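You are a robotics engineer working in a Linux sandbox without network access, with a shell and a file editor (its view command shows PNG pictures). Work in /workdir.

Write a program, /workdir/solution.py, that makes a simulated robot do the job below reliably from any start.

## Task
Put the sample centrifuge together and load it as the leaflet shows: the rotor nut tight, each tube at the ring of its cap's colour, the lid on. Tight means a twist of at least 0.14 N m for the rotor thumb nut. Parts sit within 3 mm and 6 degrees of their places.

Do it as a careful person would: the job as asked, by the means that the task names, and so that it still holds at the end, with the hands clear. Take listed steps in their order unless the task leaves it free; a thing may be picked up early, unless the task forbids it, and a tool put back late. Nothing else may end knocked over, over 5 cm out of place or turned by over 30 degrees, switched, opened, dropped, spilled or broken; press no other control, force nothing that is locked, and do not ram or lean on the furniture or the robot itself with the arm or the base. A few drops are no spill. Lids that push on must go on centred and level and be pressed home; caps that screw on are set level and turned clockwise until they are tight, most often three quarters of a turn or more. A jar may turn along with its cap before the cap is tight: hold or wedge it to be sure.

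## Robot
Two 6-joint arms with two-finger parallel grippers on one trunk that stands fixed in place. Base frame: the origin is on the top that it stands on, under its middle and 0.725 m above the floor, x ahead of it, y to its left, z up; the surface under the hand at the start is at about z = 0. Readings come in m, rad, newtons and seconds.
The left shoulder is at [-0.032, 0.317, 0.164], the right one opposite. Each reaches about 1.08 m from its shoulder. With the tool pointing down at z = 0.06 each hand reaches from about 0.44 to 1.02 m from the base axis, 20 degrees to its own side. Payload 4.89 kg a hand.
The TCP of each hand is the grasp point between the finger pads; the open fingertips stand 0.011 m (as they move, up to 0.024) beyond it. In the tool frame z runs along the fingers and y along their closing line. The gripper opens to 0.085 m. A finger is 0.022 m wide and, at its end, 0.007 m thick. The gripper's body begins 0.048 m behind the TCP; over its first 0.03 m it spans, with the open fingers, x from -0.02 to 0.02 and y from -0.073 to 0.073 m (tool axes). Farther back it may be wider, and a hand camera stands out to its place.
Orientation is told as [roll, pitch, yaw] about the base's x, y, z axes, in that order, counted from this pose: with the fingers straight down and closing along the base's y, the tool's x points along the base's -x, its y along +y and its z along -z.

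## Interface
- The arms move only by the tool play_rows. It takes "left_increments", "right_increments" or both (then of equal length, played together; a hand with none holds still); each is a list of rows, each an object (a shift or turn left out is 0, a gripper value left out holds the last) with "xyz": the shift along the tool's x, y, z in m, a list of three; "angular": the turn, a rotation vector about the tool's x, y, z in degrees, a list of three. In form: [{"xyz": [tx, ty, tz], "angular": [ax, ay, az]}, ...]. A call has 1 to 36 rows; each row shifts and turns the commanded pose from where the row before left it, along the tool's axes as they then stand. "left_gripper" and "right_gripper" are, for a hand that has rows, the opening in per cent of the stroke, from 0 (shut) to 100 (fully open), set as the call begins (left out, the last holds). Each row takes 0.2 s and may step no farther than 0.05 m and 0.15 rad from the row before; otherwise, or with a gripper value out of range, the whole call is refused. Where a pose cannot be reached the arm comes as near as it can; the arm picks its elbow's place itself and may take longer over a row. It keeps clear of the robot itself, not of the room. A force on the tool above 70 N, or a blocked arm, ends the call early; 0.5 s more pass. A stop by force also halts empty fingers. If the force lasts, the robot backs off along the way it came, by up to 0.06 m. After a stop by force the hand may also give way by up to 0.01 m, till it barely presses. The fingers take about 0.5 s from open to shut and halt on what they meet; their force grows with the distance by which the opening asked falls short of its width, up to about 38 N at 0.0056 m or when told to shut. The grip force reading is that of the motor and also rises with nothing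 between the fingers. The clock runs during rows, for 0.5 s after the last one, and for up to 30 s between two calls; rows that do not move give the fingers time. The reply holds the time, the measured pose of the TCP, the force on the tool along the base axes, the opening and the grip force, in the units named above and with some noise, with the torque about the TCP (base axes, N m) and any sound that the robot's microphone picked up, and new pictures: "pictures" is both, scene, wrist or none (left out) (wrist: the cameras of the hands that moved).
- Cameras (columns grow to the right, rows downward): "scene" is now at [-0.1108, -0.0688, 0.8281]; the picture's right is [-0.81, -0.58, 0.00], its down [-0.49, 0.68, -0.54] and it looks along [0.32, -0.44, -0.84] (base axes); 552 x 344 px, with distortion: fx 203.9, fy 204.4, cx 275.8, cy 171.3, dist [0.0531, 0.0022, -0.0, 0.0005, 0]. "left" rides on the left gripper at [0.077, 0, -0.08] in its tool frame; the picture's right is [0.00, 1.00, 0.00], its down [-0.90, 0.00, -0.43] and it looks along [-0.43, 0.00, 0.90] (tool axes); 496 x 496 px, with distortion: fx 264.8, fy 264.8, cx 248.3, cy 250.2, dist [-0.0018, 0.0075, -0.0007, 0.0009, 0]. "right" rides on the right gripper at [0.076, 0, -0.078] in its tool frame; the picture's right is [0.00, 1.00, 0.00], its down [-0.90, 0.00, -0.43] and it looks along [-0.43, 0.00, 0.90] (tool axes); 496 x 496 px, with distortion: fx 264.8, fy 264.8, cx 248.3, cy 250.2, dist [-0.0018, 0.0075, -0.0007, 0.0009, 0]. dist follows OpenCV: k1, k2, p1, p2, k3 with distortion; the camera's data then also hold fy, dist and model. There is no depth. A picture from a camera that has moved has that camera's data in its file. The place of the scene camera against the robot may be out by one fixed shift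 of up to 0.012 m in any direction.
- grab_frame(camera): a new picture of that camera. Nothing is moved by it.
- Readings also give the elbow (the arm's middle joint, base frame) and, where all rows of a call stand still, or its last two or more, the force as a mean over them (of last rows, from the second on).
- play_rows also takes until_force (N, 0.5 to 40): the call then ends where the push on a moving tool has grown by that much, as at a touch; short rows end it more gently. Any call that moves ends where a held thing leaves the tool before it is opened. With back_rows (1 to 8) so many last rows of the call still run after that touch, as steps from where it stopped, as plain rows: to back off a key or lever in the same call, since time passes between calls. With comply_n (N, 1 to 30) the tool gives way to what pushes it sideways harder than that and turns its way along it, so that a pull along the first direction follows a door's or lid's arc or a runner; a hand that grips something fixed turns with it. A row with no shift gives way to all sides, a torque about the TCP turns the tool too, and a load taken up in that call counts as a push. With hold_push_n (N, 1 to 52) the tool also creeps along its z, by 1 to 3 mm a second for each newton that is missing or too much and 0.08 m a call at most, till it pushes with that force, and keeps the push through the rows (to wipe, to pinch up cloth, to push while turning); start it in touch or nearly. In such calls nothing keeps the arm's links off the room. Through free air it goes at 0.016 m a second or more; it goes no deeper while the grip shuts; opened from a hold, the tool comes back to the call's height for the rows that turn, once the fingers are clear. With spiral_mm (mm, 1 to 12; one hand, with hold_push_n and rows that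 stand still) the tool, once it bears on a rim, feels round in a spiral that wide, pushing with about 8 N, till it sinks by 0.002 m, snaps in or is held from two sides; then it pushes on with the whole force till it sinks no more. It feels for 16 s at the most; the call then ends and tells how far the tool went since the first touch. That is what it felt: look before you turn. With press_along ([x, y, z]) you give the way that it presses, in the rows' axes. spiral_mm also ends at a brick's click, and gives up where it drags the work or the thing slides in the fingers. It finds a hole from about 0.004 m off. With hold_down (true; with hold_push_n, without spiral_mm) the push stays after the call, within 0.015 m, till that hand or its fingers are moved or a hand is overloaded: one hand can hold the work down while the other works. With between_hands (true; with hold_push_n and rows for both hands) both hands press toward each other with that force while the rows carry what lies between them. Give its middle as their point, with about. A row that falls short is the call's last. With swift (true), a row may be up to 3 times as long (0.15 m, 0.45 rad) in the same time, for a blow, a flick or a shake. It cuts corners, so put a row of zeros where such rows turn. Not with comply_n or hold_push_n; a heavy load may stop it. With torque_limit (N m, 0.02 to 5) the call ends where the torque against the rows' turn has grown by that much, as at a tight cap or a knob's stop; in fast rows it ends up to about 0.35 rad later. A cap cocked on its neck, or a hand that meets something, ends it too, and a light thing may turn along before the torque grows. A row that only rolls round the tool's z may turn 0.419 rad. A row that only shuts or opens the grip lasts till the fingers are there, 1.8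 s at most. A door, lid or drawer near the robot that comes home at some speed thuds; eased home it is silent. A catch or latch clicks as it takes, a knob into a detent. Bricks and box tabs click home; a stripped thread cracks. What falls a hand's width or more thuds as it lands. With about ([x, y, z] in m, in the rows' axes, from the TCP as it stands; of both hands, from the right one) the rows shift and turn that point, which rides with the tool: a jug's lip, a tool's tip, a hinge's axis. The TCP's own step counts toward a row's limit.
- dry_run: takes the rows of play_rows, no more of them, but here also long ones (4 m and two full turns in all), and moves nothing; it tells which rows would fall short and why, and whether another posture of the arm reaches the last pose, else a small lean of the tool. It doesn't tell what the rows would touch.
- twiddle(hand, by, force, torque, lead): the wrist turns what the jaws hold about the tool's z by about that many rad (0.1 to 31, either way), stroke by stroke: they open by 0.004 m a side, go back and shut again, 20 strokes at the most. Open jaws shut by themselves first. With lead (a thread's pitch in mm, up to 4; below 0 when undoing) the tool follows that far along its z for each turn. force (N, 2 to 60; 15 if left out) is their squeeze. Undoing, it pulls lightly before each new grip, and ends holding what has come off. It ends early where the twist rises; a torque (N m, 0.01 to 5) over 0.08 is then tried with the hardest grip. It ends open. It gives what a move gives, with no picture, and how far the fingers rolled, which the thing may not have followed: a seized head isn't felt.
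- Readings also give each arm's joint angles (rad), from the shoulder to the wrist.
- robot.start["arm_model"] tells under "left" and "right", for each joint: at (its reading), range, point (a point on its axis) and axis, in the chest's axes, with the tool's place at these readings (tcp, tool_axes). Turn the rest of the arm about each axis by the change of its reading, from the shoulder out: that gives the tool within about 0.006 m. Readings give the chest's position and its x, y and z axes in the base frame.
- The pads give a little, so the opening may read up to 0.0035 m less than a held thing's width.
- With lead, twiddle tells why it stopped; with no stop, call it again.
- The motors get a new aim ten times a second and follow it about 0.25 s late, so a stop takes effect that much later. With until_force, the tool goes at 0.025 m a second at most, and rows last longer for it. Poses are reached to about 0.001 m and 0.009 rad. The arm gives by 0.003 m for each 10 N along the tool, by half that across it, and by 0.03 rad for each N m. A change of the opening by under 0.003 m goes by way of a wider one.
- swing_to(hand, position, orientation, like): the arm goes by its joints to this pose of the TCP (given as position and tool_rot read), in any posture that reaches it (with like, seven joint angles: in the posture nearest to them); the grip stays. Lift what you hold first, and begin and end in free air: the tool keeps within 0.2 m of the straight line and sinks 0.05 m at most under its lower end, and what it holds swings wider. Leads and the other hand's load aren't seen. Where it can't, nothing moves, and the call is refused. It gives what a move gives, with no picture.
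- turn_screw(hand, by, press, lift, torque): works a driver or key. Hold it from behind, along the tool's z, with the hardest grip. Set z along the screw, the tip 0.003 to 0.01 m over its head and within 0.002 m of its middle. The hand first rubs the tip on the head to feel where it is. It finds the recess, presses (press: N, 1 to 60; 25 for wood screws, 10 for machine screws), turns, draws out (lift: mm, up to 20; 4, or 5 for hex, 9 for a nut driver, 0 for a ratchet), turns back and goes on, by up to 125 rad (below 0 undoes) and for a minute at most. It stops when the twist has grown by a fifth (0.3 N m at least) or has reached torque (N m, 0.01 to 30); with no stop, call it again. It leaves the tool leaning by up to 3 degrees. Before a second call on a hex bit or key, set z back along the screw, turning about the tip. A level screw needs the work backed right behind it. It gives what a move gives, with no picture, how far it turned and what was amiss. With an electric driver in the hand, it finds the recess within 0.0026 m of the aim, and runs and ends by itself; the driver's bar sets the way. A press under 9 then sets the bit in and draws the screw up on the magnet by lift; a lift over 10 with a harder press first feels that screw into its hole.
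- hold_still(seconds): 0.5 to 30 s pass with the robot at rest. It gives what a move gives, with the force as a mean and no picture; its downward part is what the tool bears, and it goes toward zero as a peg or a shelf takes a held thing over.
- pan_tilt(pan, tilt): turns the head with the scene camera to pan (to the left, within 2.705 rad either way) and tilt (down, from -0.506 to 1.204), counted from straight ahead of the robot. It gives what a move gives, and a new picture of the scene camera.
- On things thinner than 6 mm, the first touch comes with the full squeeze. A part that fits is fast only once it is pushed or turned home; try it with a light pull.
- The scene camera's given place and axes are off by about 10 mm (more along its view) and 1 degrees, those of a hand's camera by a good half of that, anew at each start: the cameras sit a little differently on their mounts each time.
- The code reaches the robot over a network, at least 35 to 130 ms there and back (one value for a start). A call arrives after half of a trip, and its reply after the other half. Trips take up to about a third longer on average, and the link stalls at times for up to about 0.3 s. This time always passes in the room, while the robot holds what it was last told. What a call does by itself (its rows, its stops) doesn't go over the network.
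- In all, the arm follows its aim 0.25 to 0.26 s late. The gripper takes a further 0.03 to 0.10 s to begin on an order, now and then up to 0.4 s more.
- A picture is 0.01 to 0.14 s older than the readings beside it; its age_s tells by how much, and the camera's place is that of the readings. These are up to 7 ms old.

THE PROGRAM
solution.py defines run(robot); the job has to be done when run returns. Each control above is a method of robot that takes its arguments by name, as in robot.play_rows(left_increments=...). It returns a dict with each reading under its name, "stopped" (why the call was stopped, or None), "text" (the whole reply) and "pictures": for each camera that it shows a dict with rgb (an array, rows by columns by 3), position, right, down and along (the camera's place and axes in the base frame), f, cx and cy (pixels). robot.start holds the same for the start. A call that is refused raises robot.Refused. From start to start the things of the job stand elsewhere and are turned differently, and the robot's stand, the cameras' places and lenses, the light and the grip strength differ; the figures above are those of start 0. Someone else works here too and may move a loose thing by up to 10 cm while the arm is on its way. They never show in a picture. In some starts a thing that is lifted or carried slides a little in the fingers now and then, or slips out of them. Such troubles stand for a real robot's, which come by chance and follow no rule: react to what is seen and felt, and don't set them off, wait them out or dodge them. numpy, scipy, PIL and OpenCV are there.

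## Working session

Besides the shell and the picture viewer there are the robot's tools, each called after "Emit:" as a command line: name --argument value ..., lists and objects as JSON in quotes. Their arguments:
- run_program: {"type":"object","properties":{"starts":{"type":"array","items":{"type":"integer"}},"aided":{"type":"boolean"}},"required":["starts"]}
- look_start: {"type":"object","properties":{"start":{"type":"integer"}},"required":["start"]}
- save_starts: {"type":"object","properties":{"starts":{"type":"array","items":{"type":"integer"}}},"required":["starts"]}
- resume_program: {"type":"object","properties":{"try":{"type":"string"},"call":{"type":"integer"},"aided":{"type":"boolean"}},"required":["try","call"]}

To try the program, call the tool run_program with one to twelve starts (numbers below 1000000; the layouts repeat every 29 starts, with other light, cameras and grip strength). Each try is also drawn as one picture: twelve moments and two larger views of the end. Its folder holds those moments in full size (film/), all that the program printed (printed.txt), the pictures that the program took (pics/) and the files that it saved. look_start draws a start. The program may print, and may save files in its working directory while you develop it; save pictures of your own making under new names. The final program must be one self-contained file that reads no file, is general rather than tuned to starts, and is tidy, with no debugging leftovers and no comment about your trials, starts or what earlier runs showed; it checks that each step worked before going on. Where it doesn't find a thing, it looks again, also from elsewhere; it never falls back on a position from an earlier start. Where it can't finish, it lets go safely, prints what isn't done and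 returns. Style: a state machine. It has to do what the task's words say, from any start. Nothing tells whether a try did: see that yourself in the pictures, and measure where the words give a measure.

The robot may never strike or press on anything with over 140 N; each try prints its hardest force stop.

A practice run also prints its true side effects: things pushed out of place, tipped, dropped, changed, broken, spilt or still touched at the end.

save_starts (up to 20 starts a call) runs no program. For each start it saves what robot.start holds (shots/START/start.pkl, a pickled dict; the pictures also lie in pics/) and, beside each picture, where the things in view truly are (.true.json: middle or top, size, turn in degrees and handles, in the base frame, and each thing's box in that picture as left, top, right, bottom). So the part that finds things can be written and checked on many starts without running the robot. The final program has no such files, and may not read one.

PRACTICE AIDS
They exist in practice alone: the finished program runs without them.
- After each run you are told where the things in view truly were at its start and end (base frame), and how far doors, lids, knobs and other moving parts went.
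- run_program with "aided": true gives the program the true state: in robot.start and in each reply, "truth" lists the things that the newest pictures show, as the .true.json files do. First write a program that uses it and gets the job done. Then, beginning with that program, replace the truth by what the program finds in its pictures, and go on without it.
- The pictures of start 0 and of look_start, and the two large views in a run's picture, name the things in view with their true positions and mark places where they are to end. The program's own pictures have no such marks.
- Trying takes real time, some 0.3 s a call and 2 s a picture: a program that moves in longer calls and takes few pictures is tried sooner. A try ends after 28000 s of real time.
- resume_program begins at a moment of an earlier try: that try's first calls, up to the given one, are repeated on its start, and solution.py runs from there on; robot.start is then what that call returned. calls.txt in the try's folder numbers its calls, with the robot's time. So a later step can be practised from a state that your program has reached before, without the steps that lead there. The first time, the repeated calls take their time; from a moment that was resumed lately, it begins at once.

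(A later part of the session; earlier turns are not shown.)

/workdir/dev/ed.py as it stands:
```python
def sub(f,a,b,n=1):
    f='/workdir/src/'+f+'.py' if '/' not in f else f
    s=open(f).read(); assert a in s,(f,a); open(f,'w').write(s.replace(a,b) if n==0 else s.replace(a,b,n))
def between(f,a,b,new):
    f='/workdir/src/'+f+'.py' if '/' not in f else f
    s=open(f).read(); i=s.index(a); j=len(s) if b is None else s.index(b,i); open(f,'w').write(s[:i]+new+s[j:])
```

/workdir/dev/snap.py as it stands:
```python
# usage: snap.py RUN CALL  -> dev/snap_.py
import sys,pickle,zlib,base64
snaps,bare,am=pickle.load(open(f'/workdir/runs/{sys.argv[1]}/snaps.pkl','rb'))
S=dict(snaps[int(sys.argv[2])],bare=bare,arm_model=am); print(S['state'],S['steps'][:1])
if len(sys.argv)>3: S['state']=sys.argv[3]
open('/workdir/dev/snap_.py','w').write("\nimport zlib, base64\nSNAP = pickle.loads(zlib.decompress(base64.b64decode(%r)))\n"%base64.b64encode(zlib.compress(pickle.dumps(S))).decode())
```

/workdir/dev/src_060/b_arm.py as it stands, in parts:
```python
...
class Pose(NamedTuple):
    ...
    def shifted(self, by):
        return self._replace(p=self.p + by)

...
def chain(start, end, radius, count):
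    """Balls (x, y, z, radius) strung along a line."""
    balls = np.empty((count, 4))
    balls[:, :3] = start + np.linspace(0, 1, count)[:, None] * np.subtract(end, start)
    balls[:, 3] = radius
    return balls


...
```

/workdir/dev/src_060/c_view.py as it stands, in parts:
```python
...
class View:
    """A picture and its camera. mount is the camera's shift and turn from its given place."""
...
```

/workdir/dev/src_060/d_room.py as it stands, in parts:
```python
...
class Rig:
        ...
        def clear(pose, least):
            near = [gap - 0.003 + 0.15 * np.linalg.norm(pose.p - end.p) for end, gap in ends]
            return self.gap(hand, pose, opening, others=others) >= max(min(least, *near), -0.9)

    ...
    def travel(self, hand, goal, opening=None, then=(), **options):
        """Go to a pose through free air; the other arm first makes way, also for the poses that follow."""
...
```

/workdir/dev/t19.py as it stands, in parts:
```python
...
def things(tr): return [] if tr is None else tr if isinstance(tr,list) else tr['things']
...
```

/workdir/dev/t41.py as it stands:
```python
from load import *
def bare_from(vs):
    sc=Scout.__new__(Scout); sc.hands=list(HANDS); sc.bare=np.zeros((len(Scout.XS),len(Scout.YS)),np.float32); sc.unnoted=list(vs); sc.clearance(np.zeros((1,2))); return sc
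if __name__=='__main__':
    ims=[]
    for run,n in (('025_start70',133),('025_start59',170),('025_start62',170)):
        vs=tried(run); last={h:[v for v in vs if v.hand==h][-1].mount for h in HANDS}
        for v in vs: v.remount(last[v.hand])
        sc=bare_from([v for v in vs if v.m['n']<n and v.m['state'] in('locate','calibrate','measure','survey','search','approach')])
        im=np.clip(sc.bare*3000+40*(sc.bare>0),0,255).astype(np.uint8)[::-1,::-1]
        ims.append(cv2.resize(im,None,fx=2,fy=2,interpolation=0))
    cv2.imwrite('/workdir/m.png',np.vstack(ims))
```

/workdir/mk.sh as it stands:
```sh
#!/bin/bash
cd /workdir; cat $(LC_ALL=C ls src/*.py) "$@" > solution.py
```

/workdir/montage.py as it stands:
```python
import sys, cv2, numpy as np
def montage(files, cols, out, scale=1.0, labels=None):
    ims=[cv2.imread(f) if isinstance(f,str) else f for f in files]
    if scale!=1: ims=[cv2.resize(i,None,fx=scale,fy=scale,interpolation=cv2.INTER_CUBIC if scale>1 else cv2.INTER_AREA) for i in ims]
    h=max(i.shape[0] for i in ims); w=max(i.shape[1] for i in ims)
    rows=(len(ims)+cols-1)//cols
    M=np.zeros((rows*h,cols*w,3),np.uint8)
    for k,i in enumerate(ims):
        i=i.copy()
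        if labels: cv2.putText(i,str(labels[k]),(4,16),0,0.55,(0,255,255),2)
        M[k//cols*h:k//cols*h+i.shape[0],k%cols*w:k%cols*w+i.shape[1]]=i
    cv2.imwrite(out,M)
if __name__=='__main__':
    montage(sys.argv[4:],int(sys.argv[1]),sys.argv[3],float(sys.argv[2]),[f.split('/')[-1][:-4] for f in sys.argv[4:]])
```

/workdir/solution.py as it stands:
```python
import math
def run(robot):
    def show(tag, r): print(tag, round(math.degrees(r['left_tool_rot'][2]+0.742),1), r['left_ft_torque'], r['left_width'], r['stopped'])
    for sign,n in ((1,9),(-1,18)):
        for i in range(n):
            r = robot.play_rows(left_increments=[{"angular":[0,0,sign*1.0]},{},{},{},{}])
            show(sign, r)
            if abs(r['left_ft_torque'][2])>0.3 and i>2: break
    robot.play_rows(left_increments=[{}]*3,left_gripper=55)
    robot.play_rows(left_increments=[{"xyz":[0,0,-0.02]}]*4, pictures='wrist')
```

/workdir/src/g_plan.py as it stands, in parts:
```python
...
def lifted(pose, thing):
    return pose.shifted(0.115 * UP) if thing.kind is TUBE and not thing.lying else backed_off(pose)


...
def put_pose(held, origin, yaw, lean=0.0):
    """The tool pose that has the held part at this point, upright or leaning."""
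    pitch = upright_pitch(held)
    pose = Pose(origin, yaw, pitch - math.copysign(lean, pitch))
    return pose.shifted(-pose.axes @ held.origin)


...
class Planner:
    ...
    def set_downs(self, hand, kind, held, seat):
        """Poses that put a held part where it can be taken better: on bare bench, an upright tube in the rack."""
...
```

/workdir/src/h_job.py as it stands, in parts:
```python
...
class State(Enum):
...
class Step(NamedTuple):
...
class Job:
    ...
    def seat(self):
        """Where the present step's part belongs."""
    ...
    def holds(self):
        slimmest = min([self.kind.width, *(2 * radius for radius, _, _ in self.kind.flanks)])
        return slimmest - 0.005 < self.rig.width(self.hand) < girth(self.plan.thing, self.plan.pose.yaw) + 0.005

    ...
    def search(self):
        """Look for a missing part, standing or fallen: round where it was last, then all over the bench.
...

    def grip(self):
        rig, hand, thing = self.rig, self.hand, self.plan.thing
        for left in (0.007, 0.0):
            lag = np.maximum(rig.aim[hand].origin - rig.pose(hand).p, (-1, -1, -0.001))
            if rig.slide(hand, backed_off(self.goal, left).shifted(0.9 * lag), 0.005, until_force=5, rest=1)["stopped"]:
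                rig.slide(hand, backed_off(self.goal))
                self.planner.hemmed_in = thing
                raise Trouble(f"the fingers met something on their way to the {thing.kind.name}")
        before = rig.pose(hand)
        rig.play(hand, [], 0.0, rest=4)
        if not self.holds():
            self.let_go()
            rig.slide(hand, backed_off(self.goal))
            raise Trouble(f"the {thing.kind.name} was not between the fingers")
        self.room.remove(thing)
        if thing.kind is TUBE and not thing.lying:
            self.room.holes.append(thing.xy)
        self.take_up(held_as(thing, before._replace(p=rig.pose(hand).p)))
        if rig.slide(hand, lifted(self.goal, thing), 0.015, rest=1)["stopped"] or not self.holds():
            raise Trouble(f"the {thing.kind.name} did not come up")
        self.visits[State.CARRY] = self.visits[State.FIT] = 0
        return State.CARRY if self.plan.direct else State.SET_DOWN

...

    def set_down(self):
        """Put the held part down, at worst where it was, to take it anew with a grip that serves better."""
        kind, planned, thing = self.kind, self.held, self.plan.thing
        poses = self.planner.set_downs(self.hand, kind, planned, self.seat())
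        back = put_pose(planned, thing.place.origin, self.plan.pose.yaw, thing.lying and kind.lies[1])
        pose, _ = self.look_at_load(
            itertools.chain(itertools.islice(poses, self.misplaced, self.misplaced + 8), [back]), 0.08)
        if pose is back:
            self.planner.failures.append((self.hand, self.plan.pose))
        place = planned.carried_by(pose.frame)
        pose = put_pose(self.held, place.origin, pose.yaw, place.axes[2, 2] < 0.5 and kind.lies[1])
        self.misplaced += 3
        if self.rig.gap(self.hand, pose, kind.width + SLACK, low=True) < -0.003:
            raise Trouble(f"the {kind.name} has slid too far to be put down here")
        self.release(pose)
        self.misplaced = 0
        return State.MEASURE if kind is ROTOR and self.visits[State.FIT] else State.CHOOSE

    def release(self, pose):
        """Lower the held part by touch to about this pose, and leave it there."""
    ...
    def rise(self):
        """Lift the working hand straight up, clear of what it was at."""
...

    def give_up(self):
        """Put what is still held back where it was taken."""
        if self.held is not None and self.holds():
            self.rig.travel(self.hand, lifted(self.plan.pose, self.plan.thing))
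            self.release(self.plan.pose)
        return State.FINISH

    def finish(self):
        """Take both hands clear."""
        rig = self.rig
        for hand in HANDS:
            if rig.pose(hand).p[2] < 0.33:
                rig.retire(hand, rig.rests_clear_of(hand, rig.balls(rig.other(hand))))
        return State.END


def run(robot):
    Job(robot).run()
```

```bash
cd /workdir; cp -r src dev/src_065; cat dev/ed.py; cd dev; python3 - <<'E'
p='/workdir/src/h_job.py'
s=open(p).read()
old=s[s.index('    def give_up(self):'):s.index('    def finish(self):')]
new='''    def give_up(self):
        """Put what is still held back where it was taken, or else wherever there is room for it."""
        if self.held is None:
            return State.FINISH
        spare = self.planner.set_downs(self.hand, self.kind, self.held, self.seat())
        for pose in itertools.chain([self.way_back()], itertools.islice(spare, 0, 12, 3)):
            try:
                self.rise()
                self.rig.travel(self.hand, lifted(pose, self.plan.thing), then=[pose])
                self.release(pose)
            except Trouble as trouble:
                print(f"give_up: {trouble}")
            if self.held is None or not self.holds():
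                break
        return State.FINISH

'''
s=s.replace(old,new)
s=s.replace('''    def set_down(self):
        """Put the held part down, at worst where it was, to take it anew with a grip that serves better."""
        kind, planned, thing = self.kind, self.held, self.plan.thing
        poses = self.planner.set_downs(self.hand, kind, planned, self.seat())
        back = put_pose(planned, thing.place.origin, self.plan.pose.yaw, thing.lying and kind.lies[1])
''','''    def way_back(self):
        """The pose that has the held part where it was taken."""
        thing = self.plan.thing
        return put_pose(self.held, thing.place.origin, self.plan.pose.yaw, thing.lying and thing.kind.lies[1])

    def set_down(self):
        """Put the held part down, at worst where it was, to take it anew with a grip that serves better."""
        kind, planned, back = self.kind, self.held, self.way_back()
        poses = self.planner.set_downs(self.hand, kind, planned, self.seat())
''')
open(p,'w').write(s)
E
diff -r /workdir/src src_065; grep -E '^(CHOOSE|CARRY) \[(rotor|bucket 1|tube 1|lid)' /workdir/runs/065_start280/log.txt; cat pocket.py
```

```text
def sub(f,a,b,n=1):
    f='/workdir/src/'+f+'.py' if '/' not in f else f
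    s=open(f).read(); assert a in s,(f,a); open(f,'w').write(s.replace(a,b) if n==0 else s.replace(a,b,n))
def between(f,a,b,new):
    f='/workdir/src/'+f+'.py' if '/' not in f else f
    s=open(f).read(); i=s.index(a); j=len(s) if b is None else s.index(b,i); open(f,'w').write(s[:i]+new+s[j:])
diff -r /workdir/src/h_job.py src_065/h_job.py
317,321d316
<     def way_back(self):
<         """The pose that has the held part where it was taken."""
<         thing = self.plan.thing
<         return put_pose(self.held, thing.place.origin, self.plan.pose.yaw, thing.lying and thing.kind.lies[1])
< 
324c319
<         kind, planned, back = self.kind, self.held, self.way_back()
---
>         kind, planned, thing = self.kind, self.held, self.plan.thing
325a321
>         back = put_pose(planned, thing.place.origin, self.plan.pose.yaw, thing.lying and kind.lies[1])
519,531c515,518
<         """Put what is still held back where it was taken, or else wherever there is room for it."""
<         if self.held is None:
<             return State.FINISH
<         spare = self.planner.set_downs(self.hand, self.kind, self.held, self.seat())
<         for pose in itertools.chain([self.way_back()], itertools.islice(spare, 0, 12, 3)):
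<             try:
<                 self.rise()
<                 self.rig.travel(self.hand, lifted(pose, self.plan.thing), then=[pose])
<                 self.release(pose)
<             except Trouble as trouble:
<                 print(f"give_up: {trouble}")
<             if self.held is None or not self.holds():
<                 break
---
>         """Put what is still held back where it was taken."""
>         if self.held is not None and self.holds():
>             self.rig.travel(self.hand, lifted(self.plan.pose, self.plan.thing))
>             self.release(self.plan.pose)
CHOOSE [rotor] #47 t=157 cpu=34
CARRY [rotor] #53 t=174 cpu=38
CHOOSE [bucket 1] #113 t=432 cpu=43
CARRY [bucket 1] #119 t=445 cpu=46
CHOOSE [tube 1] #204 t=639 cpu=58
CARRY [tube 1] #210 t=654 cpu=60
CHOOSE [lid] #305 t=860 cpu=72
CARRY [lid] #313 t=875 cpu=72


def hook(job, say):
    # practice only: buckets are stood in tight pockets, then the job has to load them
    CASES = CASES_HERE
    job.steps = [s for s in job.steps if s.kind is BUCKET and s.ring < len(CASES)]
    rig, room, scout = job.rig, job.room, job.scout
    for t in room.things:
        if t.kind is BUCKET: t.colour = 'x'
    done = set(); choose0 = job.choose
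    def choose():
        if job.steps[0] not in done:
            done.add(job.steps[0]); xy = CASES[job.steps[0].ring]
            g = Thing(BUCKET, Place.upright(xy, 0.0), 1.0); room.things.append(g); want = job.planner.best([g], job.seat()); room.remove(g)
            print('pocket', xy, round(want.cost), want.hand, round(want.pose.yaw, 2), want.pose.pitch)
            c, t, p = min(((c, t, p) for t in room.things if t.kind is BUCKET and t.sure for c, p in job.planner.grips(want.hand, t, [want.pose.pitch])), key=lambda o: o[0])
            t.colour = ''; job.plan, job.hand = Plan(c, want.hand, t, p, False), want.hand
            job.approach(); job.grip()
            pose = put_pose(job.held, point(xy, 0.0), want.pose.yaw)
            rig.travel(job.hand, backed_off(pose), then=[pose])
            r = rig.slide(job.hand, pose, 0.003, until_force=4, rest=1); print('put', r['stopped'], np.round(rig.pose(job.hand).p - pose.p, 4))
            job.let_go(); rig.slide(job.hand, backed_off(rig.pose(job.hand)), 0.01); room.add(g)
            rig.retire(job.hand, rig.rests_clear_of(job.hand, rig.balls(rig.other(job.hand))))
        return choose0()
    job.choose = choose
```

```bash
cd /workdir/dev; python3 - <<'E'
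from ed import *
between('h_job','    def give_up(self):','    def finish(self):','''    def give_up(self):
        """Put what is still held back where it was taken, or else wherever there is room for it."""
        if self.held is not None and self.holds():
            spare = self.planner.set_downs(self.hand, self.kind, self.held, self.seat())
            for pose in itertools.chain([self.way_back()], itertools.islice(spare, 0, 12, 3)):
                try:
                    self.rise()
                    self.rig.travel(self.hand, lifted(pose, self.plan.thing), then=[pose])
                    self.release(pose)
                except Trouble as trouble:
                    print(f"give_up: {trouble}")
                if self.held is None or not self.holds():
                    break
        return State.FINISH

''')
E
cat > giveup.py <<'E'


def hook(job, say):
    # practice only: give up instead of fitting, the second time for a kind with the way back barred
    job.steps = [Step(BUCKET, 0), Step(BUCKET, 1), Step(TUBE, 0), Step(TUBE, 2), Step(LID, 0), Step(LID, 1)]
    back0 = job.way_back
    def fit():
        job.way_back = (lambda: back0().shifted(np.array([2.0, 0, 0]))) if job.steps[0].ring == 1 else back0
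        was = job.plan.thing.xy
        job.give_up(); job.way_back = back0
        print(job.steps[0], 'held' if job.held else 'let go', np.round(was, 3), np.round(job.room.things[-1].xy, 3))
        job.steps.pop(0); job.visits.clear()
        return State.CHOOSE if job.steps and job.held is None else State.FINISH
    job.fit = fit
E
python3 snap.py 065_start280 113; cd ..; ./mk.sh dev/log.py dev/snap_.py dev/giveup.py
```

```text
approach [('bucket', 0)]
```

Emit:
resume_program --try "065_start280" --call 113

```text
start 280: the program ran to its end; ended at 650 s after 103 calls; force stops 0; side effects: none; picture: runs/067_start280/film.png
truly, at the start (base frame, m): rotor middle [0.243, 0.212, 0.013], turned -67.0 degrees; clamp washer middle [0.09, 0.269, 0.005], turned -99.0 degrees; steel bucket middle [0.081, 0.039, 0.032], turned 40.0 degrees; red capped tube middle [0.315, -0.26, 0.056], turned -90.0 degrees; steel bucket middle [0.255, -0.218, 0.032], turned -157.0 degrees; blue capped tube middle [0.315, -0.137, 0.056], turned -90.0 degrees; steel bucket middle [0.099, -0.144, 0.032], turned -52.0 degrees; yellow capped tube middle [0.315, -0.178, 0.056], turned -90.0 degrees; steel bucket middle [0.401, -0.269, 0.032], turned 137.0 degrees; red capped tube middle [0.315, -0.342, 0.056], turned -90.0 degrees; steel bucket middle [0.134, -0.024, 0.032], turned -81.0 degrees; blue capped tube middle [0.315, -0.219, 0.056], turned -90.0 degrees; steel bucket middle [0.4, -0.16, 0.032], turned 119.0 degrees; yellow capped tube middle [0.315, -0.301, 0.056], turned -90.0 degrees; dome lid middle [0.474, 0.261, 0.05], turned -86.0 degrees; rotor thumb nut middle [0.251, 0.34, 0.008], turned -179.0 degrees
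truly, at the end (base frame, m): rotor middle [0.28, 0.01, 0.116], turned -91.0 degrees; clamp washer middle [0.28, 0.009, 0.134], turned 175.0 degrees; steel bucket middle [0.081, 0.039, 0.032], turned 40.0 degrees; red capped tube middle [0.315, -0.26, 0.056], turned -90.0 degrees; steel bucket middle [0.255, -0.218, 0.032], turned -157.0 degrees; blue capped tube middle [0.315, -0.137, 0.056], turned -90.0 degrees; steel bucket middle [0.099, -0.144, 0.032], turned -52.0 degrees; yellow capped tube middle [0.315, -0.178, 0.056], turned -90.0 degrees; steel bucket middle [0.401, -0.269, 0.032], turned 137.0 degrees; red capped tube middle [0.314, -0.341, 0.056], turned -90.0 degrees; steel bucket middle [0.134, -0.024, 0.032], turned -81.0 degrees; blue capped tube middle [0.315, -0.219, 0.056], turned -90.0 degrees; steel bucket middle [0.36, 0.159, 0.032], turned 127.0 degrees; yellow capped tube middle [0.314, -0.3, 0.056], turned -90.0 degrees; dome lid middle [0.382, 0.44, 0.05], turned -50.0 degrees; rotor thumb nut middle [0.28, 0.01, 0.146], turned 143.0 degrees
bucket 1 let go [ 0.4  -0.16] [ 0.402 -0.16 ]
give_up: no way for the right arm
bucket 2 let go [ 0.4   -0.161] [0.361 0.16 ]
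tube 1 let go [ 0.315 -0.342] [ 0.314 -0.341]
tube 3 let go [ 0.314 -0.301] [ 0.314 -0.3  ]
lid let go [0.474 0.261] [0.472 0.259]
give_up: no way for the left arm
lid let go [0.472 0.259] [0.381 0.44 ]
Done: the centrifuge is loaded and shut.
calls 103 time 649.6 pics 12 cpu 16 MB 515
```

```bash
cd /workdir; ./mk.sh; wc -l solution.py; awk 'length>120' solution.py | wc -l; grep -nE ' +$' solution.py | wc -l; python3 - <<'E'
import ast, re, collections
src=open('/workdir/solution.py').read(); tree=ast.parse(src)
uses=collections.Counter()
for n in ast.walk(tree):
    if isinstance(n,ast.Name) and isinstance(n.ctx,ast.Load): uses[n.id]+=1
    if isinstance(n,ast.Attribute) and isinstance(n.ctx,ast.Load): uses[n.attr]+=1
defs=set()
for n in ast.walk(tree):
    if isinstance(n,(ast.FunctionDef,ast.ClassDef)): defs.add(n.name)
    if isinstance(n,(ast.Import,ast.ImportFrom)): defs|={a.asname or a.name for a in n.names}
    if isinstance(n,ast.Name) and isinstance(n.ctx,ast.Store): defs.add(n.id)
    if isinstance(n,ast.Attribute) and isinstance(n.ctx,ast.Store): defs.add(n.attr)
print('unused:',sorted(d for d in defs if not uses[d]))
for f in ast.walk(tree):
    if isinstance(f,ast.FunctionDef):
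        ld={n.id for n in ast.walk(f) if isinstance(n,ast.Name) and isinstance(n.ctx,ast.Load)}
        st={n.id for n in ast.walk(f) if isinstance(n,ast.Name) and isinstance(n.ctx,ast.Store)}|{a.arg for a in f.args.args+f.args.posonlyargs}
        u=st-ld-{'_','self','cls'}
        if u: print(f.name,u)
print([ (m.start(), len(m.group())) for m in re.finditer(r'\n{4,}',src)])
print([l for l in src.split('\n') if re.search(r'\b(open\(|pickle|truth|sleep|debug|TODO|trial|earlier)',l)])
E
grep -n 'print(' solution.py; grep -n -B3 '^# ------' solution.py | cut -c1-110 | head -60
```

```text
2466 solution.py
0
0
unused: ['_', '__init__', '__str__', 'approach', 'begin', 'carry', 'check', 'choose', 'finish', 'give_up', 'inspect', 'locate', 'measure', 'rake', 'recover', 'set_down', 'survey', 'tighten']
[(69811, 4)]
['    trial = [View(view.picture, view.given, values[:6], view.tool, view.opening) for view, _ in seen]', '    joint = fit(trial, ROTOR, start.changed(np.array([*values[6:9], 0, 0, values[9]])),', '            fresh = [not (np.linalg.norm(earlier - eye, axis=1) < 0.13).any() for earlier in eyes]']
1997:                print(f"{state.name.lower()}: {trouble}")
2000:            print("Not done: " + ", ".join(map(str, self.steps)))
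2002:            print("Done: the centrifuge is loaded and shut.")
2451:                    print(f"give_up: {trouble}")
26-NO_BALLS = np.empty((0, 4))
27-
28-
29:# ---------------------------------------------------------------- poses and arms
--
255-        return poses
256-
257-
258:# ---------------------------------------------------------------- pictures
--
390-    return points[0, median_low(starts), axis] if starts else None
391-
392-
393:# ---------------------------------------------------------------- the parts
--
539-    return np.column_stack([middles, np.full(len(middles), size)])
540-
541-
542:# ---------------------------------------------------------------- measuring by edges
--
652-    return Fit(guess, mounts[0], hits / max(sum(shown), 1), float(np.mean(shown)), hits)
653-
654-
655:# ---------------------------------------------------------------- finding the parts
--
990-            return False
991-    return seen.match > least and apart(seen.place.origin, seat.origin) < 0.0025
992-
993:# ---------------------------------------------------------------- the room and the moves through it
--
1377-
1378-
1379-
1380:# ---------------------------------------------------------------- searching the bench
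--
1621-        return self.bare[rows, columns]
1622-
1623-
1624:# ---------------------------------------------------------------- planning grips
--
1923-                    yield pose
1924-
1925-
1926:# ---------------------------------------------------------------- the job
```

```bash
cd /workdir/dev; python3 - <<'E'
from ed import *
p='/workdir/src/d_room.py'; s=open(p).read(); open(p,'w').write('\n\n'+s.strip('\n')+'\n')
sub('cc_find','    trial = [View(','    remounted = [View(')
sub('cc_find','fit(trial, ROTOR','fit(remounted, ROTOR')
sub('h_job','''    def grip(self):
''','''    def grip(self):
        """Go in by touch, shut the fingers and lift the part; the opening tells whether it came along."""
''')
E
cd ..; ./mk.sh; python3 -c "
import ast,re; s=open('solution.py').read(); ast.parse(s); print(len(s.split('\n')), max(map(len,s.split('\n'))), re.findall(r'\n{4,}',s))"; tail -5 solution.py; md5sum solution.py; cp solution.py dev/final_068.py
```

```text
2468 120 []
        return State.END


def run(robot):
    Job(robot).run()
159b3b1052a3078f045aed2d5def2d3b  solution.py
```

Emit:
run_program --starts '[300,301,302,303,304,305]'

```text
start 300: the program ran to its end; ended at 942 s after 337 calls; force stops 0; side effects: none; picture: runs/068_start300/film.png
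truly, at the start (base frame, m): rotor middle [0.223, 0.162, 0.013], turned -108.0 degrees; clamp washer middle [0.191, 0.309, 0.005], turned 57.0 degrees; steel bucket middle [0.127, -0.167, 0.032], turned -152.0 degrees; red capped tube middle [0.352, -0.359, 0.056], turned -80.0 degrees; steel bucket middle [0.473, -0.293, 0.032], turned -134.0 degrees; blue capped tube middle [0.33, -0.238, 0.056], turned -80.0 degrees; steel bucket middle [0.459, -0.203, 0.032], turned -119.0 degrees; yellow capped tube middle [0.337, -0.278, 0.056], turned -80.0 degrees; steel bucket middle [0.472, -0.143, 0.032], turned -121.0 degrees; red capped tube middle [0.367, -0.439, 0.056], turned -80.0 degrees; steel bucket middle [0.445, -0.354, 0.032], turned -33.0 degrees; blue capped tube middle [0.345, -0.318, 0.056], turned -80.0 degrees; yellow capped tube middle [0.359, -0.399, 0.056], turned -80.0 degrees; dome lid middle [0.514, 0.258, 0.05], turned -77.0 degrees; rotor thumb nut middle [0.343, 0.226, 0.008], turned 54.0 degrees; centrifuge leaflet middle [0.624, -0.15, 0.133], turned -90.0 degrees
truly, at the end (base frame, m): rotor middle [0.33, -0.04, 0.116], turned -91.0 degrees; clamp washer middle [0.33, -0.04, 0.134], turned 172.0 degrees; steel bucket middle [0.283, -0.04, 0.09], turned 107.0 degrees; red capped tube middle [0.375, -0.04, 0.112], turned -3.0 degrees; steel bucket middle [0.376, -0.04, 0.09], turned -148.0 degrees; blue capped tube middle [0.354, 0.0, 0.112], turned -25.0 degrees; steel bucket middle [0.352, -0.081, 0.09], turned 136.0 degrees; yellow capped tube middle [0.352, -0.08, 0.112], turned -64.0 degrees; steel bucket middle [0.306, -0.08, 0.09], turned 95.0 degrees; red capped tube middle [0.284, -0.04, 0.112], turned 179.0 degrees; steel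 bucket middle [0.307, 0.0, 0.09], turned 89.0 degrees; blue capped tube middle [0.307, -0.08, 0.112], turned 170.0 degrees; steel bucket middle [0.354, 0.0, 0.09], turned -62.0 degrees; yellow capped tube middle [0.307, -0.001, 0.112], turned 65.0 degrees; dome lid middle [0.33, -0.04, 0.145], turned -118.0 degrees; rotor thumb nut middle [0.33, -0.04, 0.146], turned 14.0 degrees
Done: the centrifuge is loaded and shut.

start 301: the program ran to its end; ended at 956 s after 345 calls; force stops 0; side effects: none; picture: runs/068_start301/film.png
truly, at the start (base frame, m): rotor middle [0.304, -0.129, 0.013], turned 178.0 degrees; clamp washer middle [0.147, -0.059, 0.005], turned -64.0 degrees; steel bucket middle [0.471, -0.404, 0.032], turned 140.0 degrees; red capped tube middle [0.334, -0.597, 0.056], turned -91.0 degrees; steel bucket middle [0.158, -0.661, 0.032], turned -100.0 degrees; blue capped tube middle [0.336, -0.474, 0.056], turned -91.0 degrees; steel bucket middle [0.188, -0.306, 0.032], turned 80.0 degrees; yellow capped tube middle [0.335, -0.515, 0.056], turned -91.0 degrees; steel bucket middle [0.304, -0.757, 0.032], turned 148.0 degrees; red capped tube middle [0.332, -0.679, 0.056], turned -91.0 degrees; steel bucket middle [0.181, -0.54, 0.032], turned -105.0 degrees; blue capped tube middle [0.334, -0.556, 0.056], turned -91.0 degrees; yellow capped tube middle [0.333, -0.638, 0.056], turned -91.0 degrees; dome lid middle [0.513, -0.114, 0.05], turned -163.0 degrees; rotor thumb nut middle [0.224, 0.021, 0.008], turned 4.0 degrees; cocoa jar middle [0.68, -0.05, 0.048], turned -76.0 degrees
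truly, at the end (base frame, m): rotor middle [0.33, -0.34, 0.116], turned 92.0 degrees; clamp washer middle [0.33, -0.34, 0.134], turned -122.0 degrees; steel bucket middle [0.378, -0.338, 0.09], turned 122.0 degrees; red capped tube middle [0.378, -0.338, 0.112], turned 3.0 degrees; steel bucket middle [0.355, -0.38, 0.09], turned -54.0 degrees; blue capped tube middle [0.351, -0.299, 0.112], turned -94.0 degrees; steel bucket middle [0.308, -0.381, 0.09], turned 117.0 degrees; yellow capped tube middle [0.355, -0.379, 0.112], turned -68.0 degrees; steel bucket middle [0.284, -0.341, 0.09], turned 60.0 degrees; red capped tube middle [0.284, -0.341, 0.112], turned 179.0 degrees; steel bucket middle [0.352, -0.299, 0.09], turned -30.0 degrees; blue capped tube middle [0.309, -0.38, 0.112], turned -152.0 degrees; steel bucket middle [0.306, -0.3, 0.09], turned 108.0 degrees; yellow capped tube middle [0.305, -0.301, 0.112], turned 99.0 degrees; dome lid middle [0.332, -0.34, 0.145], turned 158.0 degrees; rotor thumb nut middle [0.33, -0.34, 0.146], turned -84.0 degrees
approach: the right arm would fall short
grip: the lid was not between the fingers
Done: the centrifuge is loaded and shut.

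start 302: the program ran to its end; ended at 902 s after 334 calls; force stops 0; side effects: none; picture: runs/068_start302/film.png
truly, at the start (base frame, m): rotor middle [0.288, 0.159, 0.013], turned -69.0 degrees; clamp washer middle [0.244, 0.354, 0.005], turned -50.0 degrees; steel bucket middle [0.484, 0.077, 0.032], turned -130.0 degrees; red capped tube middle [0.368, -0.329, 0.056], turned -89.0 degrees; steel bucket middle [0.457, -0.262, 0.032], turned 63.0 degrees; blue capped tube middle [0.365, -0.206, 0.056], turned -89.0 degrees; steel bucket middle [0.463, -0.095, 0.032], turned -167.0 degrees; yellow capped tube middle [0.366, -0.247, 0.056], turned -89.0 degrees; steel bucket middle [0.334, -0.493, 0.032], turned 57.0 degrees; red capped tube middle [0.37, -0.411, 0.056], turned -89.0 degrees; steel bucket middle [0.487, -0.189, 0.032], turned 57.0 degrees; blue capped tube middle [0.367, -0.288, 0.056], turned -89.0 degrees; steel bucket middle [0.503, -0.414, 0.032], turned 159.0 degrees; yellow capped tube middle [0.369, -0.37, 0.056], turned -89.0 degrees; dome lid middle [0.508, 0.215, 0.05], turned -88.0 degrees; rotor thumb nut middle [0.068, 0.258, 0.008], turned 140.0 degrees
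truly, at the end (base frame, m): rotor middle [0.33, -0.04, 0.116], turned -86.0 degrees; clamp washer middle [0.33, -0.04, 0.134], turned -28.0 degrees; steel bucket middle [0.356, -0.078, 0.09], turned 124.0 degrees; red capped tube middle [0.283, -0.044, 0.112], turned -175.0 degrees; steel bucket middle [0.283, -0.044, 0.09], turned -118.0 degrees; blue capped tube middle [0.35, 0.002, 0.112], turned -46.0 degrees; steel bucket middle [0.304, -0.001, 0.09], turned 143.0 degrees; yellow capped tube middle [0.305, -0.001, 0.112], turned -54.0 degrees; steel bucket middle [0.31, -0.082, 0.09], turned -10.0 degrees; red capped tube middle [0.376, -0.036, 0.112], turned 4.0 degrees; steel bucket middle [0.376, -0.036, 0.09], turned 48.0 degrees; blue capped tube middle [0.31, -0.081, 0.112], turned 162.0 degrees; steel bucket middle [0.35, 0.002, 0.09], turned -121.0 degrees; yellow capped tube middle [0.356, -0.078, 0.112], turned -124.0 degrees; dome lid middle [0.33, -0.041, 0.145], turned -123.0 degrees; rotor thumb nut middle [0.33, -0.04, 0.146], turned 119.0 degrees
Done: the centrifuge is loaded and shut.

start 303: the program ran to its end; ended at 1102 s after 404 calls; force stops 0; side effects: none; picture: runs/068_start303/film.png
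truly, at the start (base frame, m): rotor middle [0.191, 0.231, 0.013], turned 112.0 degrees; clamp washer middle [0.205, 0.36, 0.005], turned 168.0 degrees; steel bucket middle [0.153, -0.288, 0.032], turned 62.0 degrees; red capped tube middle [0.336, -0.278, 0.056], turned -90.0 degrees; steel bucket middle [0.145, -0.072, 0.032], turned 73.0 degrees; blue capped tube middle [0.336, -0.155, 0.056], turned -90.0 degrees; steel bucket middle [0.181, 0.1, 0.032], turned -180.0 degrees; yellow capped tube middle [0.336, -0.196, 0.056], turned -90.0 degrees; steel bucket middle [0.464, -0.117, 0.032], turned 25.0 degrees; red capped tube middle [0.336, -0.36, 0.056], turned -90.0 degrees; steel bucket middle [0.415, -0.335, 0.032], turned 21.0 degrees; blue capped tube middle [0.336, -0.237, 0.056], turned -90.0 degrees; steel bucket middle [0.45, -0.221, 0.032], turned 147.0 degrees; yellow capped tube middle [0.336, -0.319, 0.056], turned -90.0 degrees; dome lid middle [0.446, 0.33, 0.05], turned -95.0 degrees; rotor thumb nut middle [0.273, 0.358, 0.008], turned -63.0 degrees
truly, at the end (base frame, m): rotor middle [0.33, 0.01, 0.116], turned 92.0 degrees; clamp washer middle [0.33, 0.01, 0.134], turned -36.0 degrees; steel bucket middle [0.352, 0.051, 0.09], turned -166.0 degrees; red capped tube middle [0.376, 0.012, 0.112], turned -176.0 degrees; steel bucket middle [0.305, 0.049, 0.09], turned -94.0 degrees; blue capped tube middle [0.307, -0.033, 0.112], turned -161.0 degrees; steel bucket middle [0.354, -0.031, 0.09], turned 157.0 degrees; yellow capped tube middle [0.354, -0.031, 0.112], turned -67.0 degrees; steel bucket middle [0.377, 0.012, 0.09], turned 6.0 degrees; red capped tube middle [0.283, 0.008, 0.112], turned 169.0 degrees; steel bucket middle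 [0.283, 0.008, 0.09], turned -155.0 degrees; blue capped tube middle [0.351, 0.051, 0.112], turned -35.0 degrees; steel bucket middle [0.308, -0.032, 0.09], turned 20.0 degrees; yellow capped tube middle [0.305, 0.049, 0.112], turned 41.0 degrees; dome lid middle [0.33, 0.009, 0.145], turned -143.0 degrees; rotor thumb nut middle [0.33, 0.01, 0.146], turned -60.0 degrees
grip: the rotor did not come up
grip: the washer did not come up
grip: the bucket did not come up
grip: the bucket did not come up
Done: the centrifuge is loaded and shut.

start 304: the program ran to its end; ended at 955 s after 339 calls; force stops 0; side effects: none; picture: runs/068_start304/film.png
truly, at the start (base frame, m): rotor middle [0.213, 0.161, 0.013], turned -158.0 degrees; clamp washer middle [0.087, 0.297, 0.005], turned 179.0 degrees; steel bucket middle [0.149, 0.044, 0.032], turned -178.0 degrees; red capped tube middle [0.288, -0.344, 0.056], turned -89.0 degrees; steel bucket middle [0.349, -0.297, 0.032], turned -74.0 degrees; blue capped tube middle [0.285, -0.221, 0.056], turned -89.0 degrees; steel bucket middle [0.421, -0.233, 0.032], turned 69.0 degrees; yellow capped tube middle [0.286, -0.262, 0.056], turned -89.0 degrees; red capped tube middle [0.29, -0.426, 0.056], turned -89.0 degrees; steel bucket middle [0.294, -0.512, 0.032], turned 59.0 degrees; blue capped tube middle [0.287, -0.303, 0.056], turned -89.0 degrees; steel bucket middle [0.471, -0.397, 0.032], turned 80.0 degrees; yellow capped tube middle [0.289, -0.385, 0.056], turned -89.0 degrees; dome lid middle [0.43, 0.204, 0.05], turned -98.0 degrees; rotor thumb nut middle [0.198, 0.375, 0.008], turned -35.0 degrees; tube holder middle [0.288, -0.323, 0.021], turned -89.0 degrees
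truly, at the end (base frame, m): rotor middle [0.28, -0.04, 0.116], turned -91.0 degrees; clamp washer middle [0.28, -0.04, 0.134], turned 119.0 degrees; steel bucket middle [0.302, -0.081, 0.09], turned -61.0 degrees; red capped tube middle [0.234, -0.04, 0.112], turned 176.0 degrees; steel bucket middle [0.257, 0.0, 0.09], turned 47.0 degrees; blue capped tube middle [0.256, -0.08, 0.112], turned -146.0 degrees; steel bucket middle [0.327, -0.041, 0.09], turned 56.0 degrees; yellow capped tube middle [0.302, -0.081, 0.112], turned 129.0 degrees; steel bucket middle [0.305, -0.001, 0.09], turned -57.0 degrees; red capped tube middle [0.328, -0.041, 0.112], turned -12.0 degrees; steel bucket middle [0.256, -0.08, 0.09], turned -14.0 degrees; blue capped tube middle [0.304, -0.001, 0.112], turned -27.0 degrees; steel bucket middle [0.234, -0.039, 0.09], turned -89.0 degrees; yellow capped tube middle [0.257, 0.0, 0.112], turned 21.0 degrees; dome lid middle [0.281, -0.04, 0.145], turned -127.0 degrees; rotor thumb nut middle [0.28, -0.04, 0.146], turned 37.0 degrees
Done: the centrifuge is loaded and shut.

start 305: the program ran to its end; ended at 926 s after 343 calls; force stops 0; side effects: none; picture: runs/068_start305/film.png
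truly, at the start (base frame, m): rotor middle [0.201, 0.172, 0.013], turned -67.0 degrees; clamp washer middle [0.242, 0.386, 0.005], turned 126.0 degrees; steel bucket middle [0.441, -0.261, 0.032], turned -9.0 degrees; red capped tube middle [0.368, -0.299, 0.056], turned -95.0 degrees; steel bucket middle [0.452, -0.197, 0.032], turned 14.0 degrees; blue capped tube middle [0.379, -0.176, 0.056], turned -95.0 degrees; steel bucket middle [0.213, -0.448, 0.032], turned 150.0 degrees; yellow capped tube middle [0.375, -0.217, 0.056], turned -95.0 degrees; steel bucket middle [0.443, -0.418, 0.032], turned -150.0 degrees; red capped tube middle [0.361, -0.381, 0.056], turned -95.0 degrees; steel bucket middle [0.17, -0.367, 0.032], turned 19.0 degrees; blue capped tube middle [0.372, -0.258, 0.056], turned -95.0 degrees; steel bucket middle [0.148, -0.086, 0.032], turned -167.0 degrees; yellow capped tube middle [0.365, -0.34, 0.056], turned -95.0 degrees; dome lid middle [0.484, 0.19, 0.05], turned -93.0 degrees; rotor thumb nut middle [0.325, 0.316, 0.008], turned -29.0 degrees
truly, at the end (base frame, m): rotor middle [0.33, -0.04, 0.116], turned -89.0 degrees; clamp washer middle [0.33, -0.04, 0.134], turned 101.0 degrees; steel bucket middle [0.306, 0.0, 0.09], turned 113.0 degrees; red capped tube middle [0.378, -0.039, 0.112], turned -173.0 degrees; steel bucket middle [0.378, -0.039, 0.09], turned -14.0 degrees; blue capped tube middle [0.307, -0.082, 0.112], turned 169.0 degrees; steel bucket middle [0.308, -0.081, 0.09], turned -9.0 degrees; yellow capped tube middle [0.355, -0.079, 0.112], turned 129.0 degrees; steel bucket middle [0.284, -0.042, 0.09], turned 35.0 degrees; red capped tube middle [0.284, -0.042, 0.112], turned 169.0 degrees; steel bucket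 middle [0.353, 0.001, 0.09], turned 58.0 degrees; blue capped tube middle [0.353, 0.001, 0.112], turned -46.0 degrees; steel bucket middle [0.354, -0.08, 0.09], turned -159.0 degrees; yellow capped tube middle [0.307, -0.001, 0.112], turned 42.0 degrees; dome lid middle [0.331, -0.04, 0.145], turned -124.0 degrees; rotor thumb nut middle [0.33, -0.04, 0.146], turned -127.0 degrees
approach: the right arm would fall short
Done: the centrifuge is loaded and shut.
```

```bash
cd /workdir; ls runs/068_start302/film runs/068_start301/pics | head -120 | tr '\n' ' '; echo; tail -45 runs/068_start301/calls.txt | cut -c1-220
```

```text
runs/068_start301/pics: 000_left.json 000_left.png 000_right.json 000_right.png 000_scene.json 000_scene.png 002_left.json 002_left.png 005_right.json 005_right.png 012_left.json 012_left.png 016_left.json 016_left.png 019_left.json 019_left.png 021_left.json 021_left.png 024_left.json 024_left.png 026_left.json 026_left.png 032_right.json 032_right.png 035_right.json 035_right.png 040_right.json 040_right.png 043_right.json 043_right.png 046_right.json 046_right.png 048_right.json 048_right.png 054_left.json 054_left.png 057_left.json 057_left.png 063_left.json 063_left.png 065_right.json 065_right.png 068_right.json 068_right.png 071_right.json 071_right.png 074_right.json 074_right.png 077_right.json 077_right.png 084_right.json 084_right.png 094_right.json 094_right.png 096_right.json 096_right.png 103_right.json 103_right.png 110_right.json 110_right.png 114_right.json 114_right.png 121_right.json 121_right.png 130_right.json 130_right.png 132_right.json 132_right.png 148_right.json 148_right.png 150_right.json 150_right.png 156_right.json 156_right.png 164_right.json 164_right.png 166_right.json 166_right.png 173_right.json 173_right.png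 181_right.json 181_right.png 183_right.json 183_right.png 191_right.json 191_right.png 200_right.json 200_right.png 203_right.json 203_right.png 209_right.json 209_right.png 219_right.json 219_right.png 224_right.json 224_right.png 230_right.json 230_right.png 241_right.json 241_right.png 243_right.json 243_right.png 249_right.json 249_right.png 258_right.json 258_right.png 260_right.json 260_right.png 266_right.json 266_right.png 275_right.json 275_right.png 277_right.json 277_right.png 283_right.json 283_right.png 289_right.json 289_right.png 291_right.json 
301 877.5 s play_rows
302 877.6 s dry_run
303 880.8 s play_rows
304 884.1 s play_rows
305 885.2 s play_rows
306 886.2 s play_rows
307 887.2 s play_rows
308 892.3 s play_rows
309 894.1 s play_rows
310 895.8 s play_rows
311 897.2 s play_rows
312 897.6 s dry_run
313 900.2 s play_rows
314 903.8 s play_rows
315 905.0 s play_rows
316 906.9 s play_rows
317 908.3 s play_rows
318 909.4 s play_rows
319 910.8 s play_rows
320 911.2 s dry_run
321 913.7 s play_rows
322 914.3 s dry_run
323 915.6 s play_rows
324 915.7 s dry_run
325 920.0 s play_rows
326 920.7 s dry_run
327 926.2 s play_rows
328 930.0 s play_rows
329 931.1 s play_rows
330 932.7 s play_rows
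331 934.4 s play_rows
332 934.5 s dry_run
333 938.5 s play_rows
334 942.3 s play_rows
335 943.3 s play_rows
336 944.2 s play_rows
337 945.2 s play_rows
338 946.9 s play_rows
339 948.7 s play_rows
340 949.4 s play_rows
341 951.2 s play_rows
342 952.7 s play_rows
343 954.1 s play_rows
344 954.2 s dry_run
345 956.0 s play_rows
```

View /workdir/runs/068_start302/film.png

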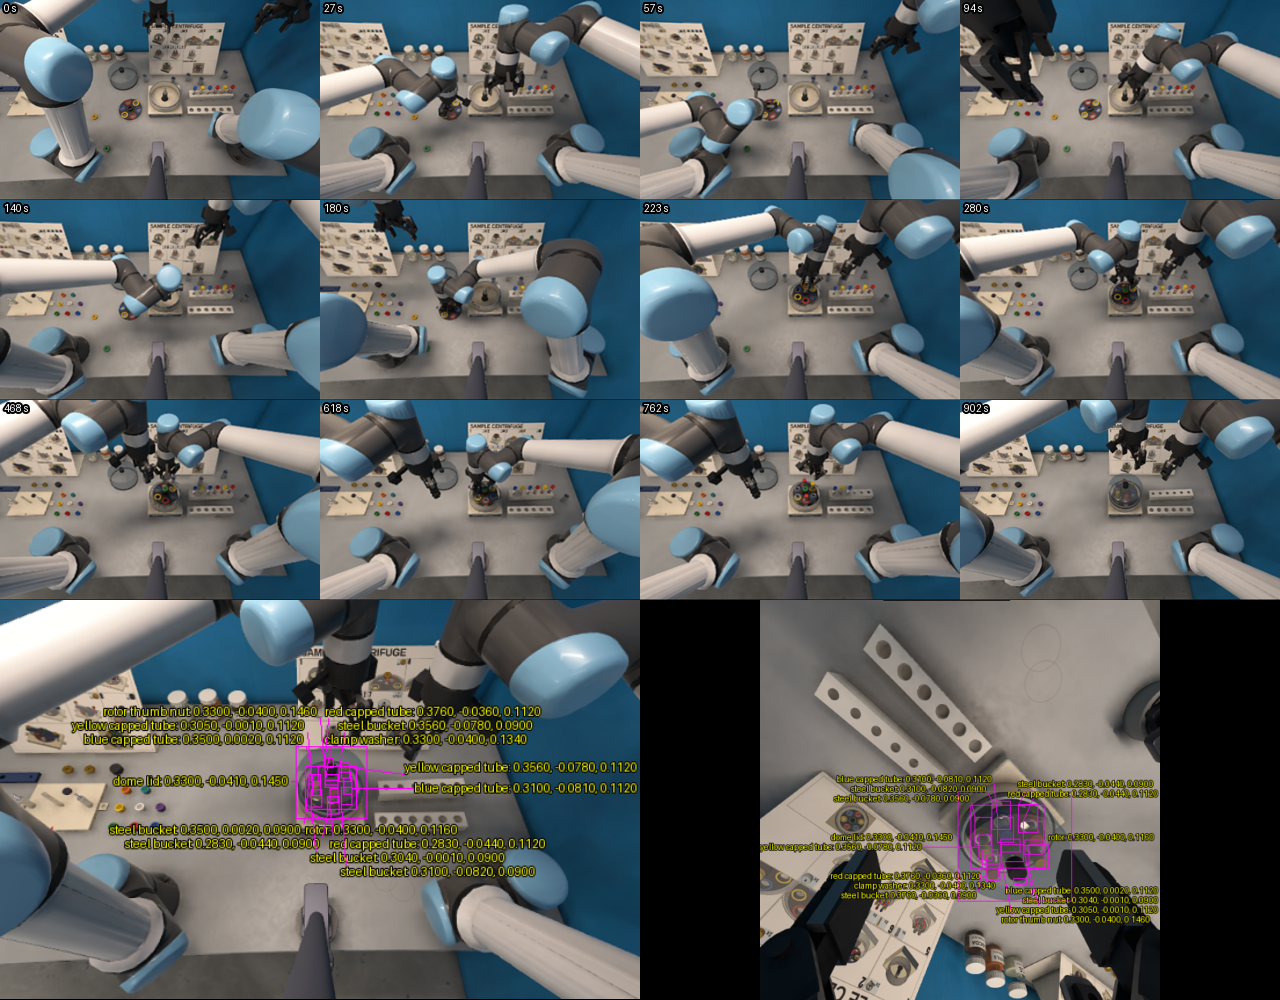

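```bash
cd /workdir; ls runs/068_start301/pics/*.png | tail -7; python3 - <<'E'
import cv2,glob,numpy as np
fs=sorted(glob.glob('/workdir/runs/068_start301/pics/*.png'))[-6:]
ims=[cv2.putText(cv2.imread(f),f.split('/')[-1],(5,20),0,0.7,(0,255,0),2) for f in fs]
cv2.imwrite('/workdir/m.png',np.vstack([np.hstack(ims[:3]),np.hstack(ims[3:])]))
E
cat dev/off.py dev/load.py
```

```text
runs/068_start301/pics/355_right.png
runs/068_start301/pics/357_right.png
runs/068_start301/pics/366_right.png
runs/068_start301/pics/370_right.png
runs/068_start301/pics/372_right.png
runs/068_start301/pics/378_right.png
runs/068_start301/pics/389_right.png
# offline job from a snapshot
from load import *
import time
exec(open('/workdir/dev/log.py').read())
from t41 import bare_from
class Fake:
    Refused=KeyError
def offline(run,call,rebare=True):
    snaps,bare,am=pickle.load(open(f'/workdir/runs/{run}/snaps.pkl','rb'))
    S=dict(snaps[call],bare=bare,arm_model=am); r=Fake()
    r.start={'left_position':[0.3,0.6,0.5],'left_tool_rot':[0,0,0.6],'right_position':[0.35,-0.6,0.36],'right_tool_rot':[0,0,-0.6],'left_width':.085,'right_width':.085,'left_joint angles':[0]*7,'right_joint angles':[0]*7}
    job=restored(r,S)
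    if rebare:
        vs=tried(run)
        for v in vs: v.remount(S['mounts'][v.hand])
        job.scout.bare=bare_from([v for v in vs if v.m['n']<=call and v.m['state'] in('locate','calibrate','measure','survey','search','approach')]).bare
    return job
def show(p): return p and (round(p.cost,1),p.hand,p.thing.xy.round(3).tolist(),round(float(p.pose.yaw),2),p.pose.pitch,p.direct)
import pickle,glob,sys,os
for f in sorted(glob.glob('/workdir/src/[a-z]*_*.py')): exec(compile(open(f).read(),f,'exec'))
sys.path.insert(0,'/workdir')
from montage import montage
np.set_printoptions(precision=4,suppress=True,linewidth=160)
def surveys():
    for f in sorted(glob.glob('/workdir/runs/00[89]_start*/log.pkl'),key=lambda f:int(f.split('start')[1].split('/')[0])):
        log,T,wall=pickle.load(open(f,'rb'))
        yield int(f.split('start')[1].split('/')[0]),[(h,View(p,camera_of(p),tool=Place(*tool),opening=op)) for h,p,tool,op,tr in log],T,wall
def bgr(v): return np.clip((v.rgb if hasattr(v,'rgb') else v)[...,::-1]*128,0,255).astype(np.uint8)
def tried(run):
    d=glob.glob(f'/workdir/runs/{run}')[0]; out=[]; lens={}
    files=sorted((f for f in glob.glob(d+'/pics/*.png') if not os.path.basename(f).startswith('000') and 'scene' not in f),key=lambda f:int(os.path.basename(f).split('_')[0]))
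    ms=[m for m in pickle.load(open(d+'/views.pkl','rb')) if m['n']]
    import json
    pos=[np.array(json.load(open(f[:-4]+'.json'))['position']) for f in files]; k=-1
    for m in ms:
        k=next(j for j in range(k+1,len(files)) if np.abs(pos[j]-m['picture']['position']).max()<3e-4); f=files[k]
        tool=Place(*m['tool'])
        if 'given' not in m: lens.setdefault(m['hand'],camera_of(m['picture']).within(tool))
        v=View(dict(m['picture'],rgb=cv2.imread(f)[...,::-1]),Place(*m['given']) if 'given' in m else lens[m['hand']].carried_by(tool),m['mount'],tool,m['opening'],m['hand'],m['screens']); v.m=m; v.file=f; out.append(v)
    if lens:
        mf=d+'/mounts.pkl'
        if not os.path.exists(mf):
            ms={}
            for h in HANDS:
                c=[v for v in out if v.hand==h and v.m['state']=='calibrate'][-6:]
                t=[t for v in c for t in v.m['truth'] if t['name']=='rotor'][0]
                ms[h]=mount_from(c,Place.upright(t['centre'],0))
            pickle.dump(ms,open(mf,'wb'))
        ms=pickle.load(open(mf,'rb'))
        for v in out: v.remount(ms[v.hand])
    return out
def draw(v,kind,place,im=None,col=(0,255,0),scale=1):
    im=cv2.resize(bgr(v),None,fx=scale,fy=scale,interpolation=cv2.INTER_CUBIC) if im is None else im
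    pts,_=outline(kind,(v.eye-place.origin)@place.axes)
    for u in v.project(place.at(pts)): cv2.circle(im,tuple(np.rint((u+.5)*scale-.5).astype(int).tolist()),0 if scale<2 else 1,col,-1)
    return im
```

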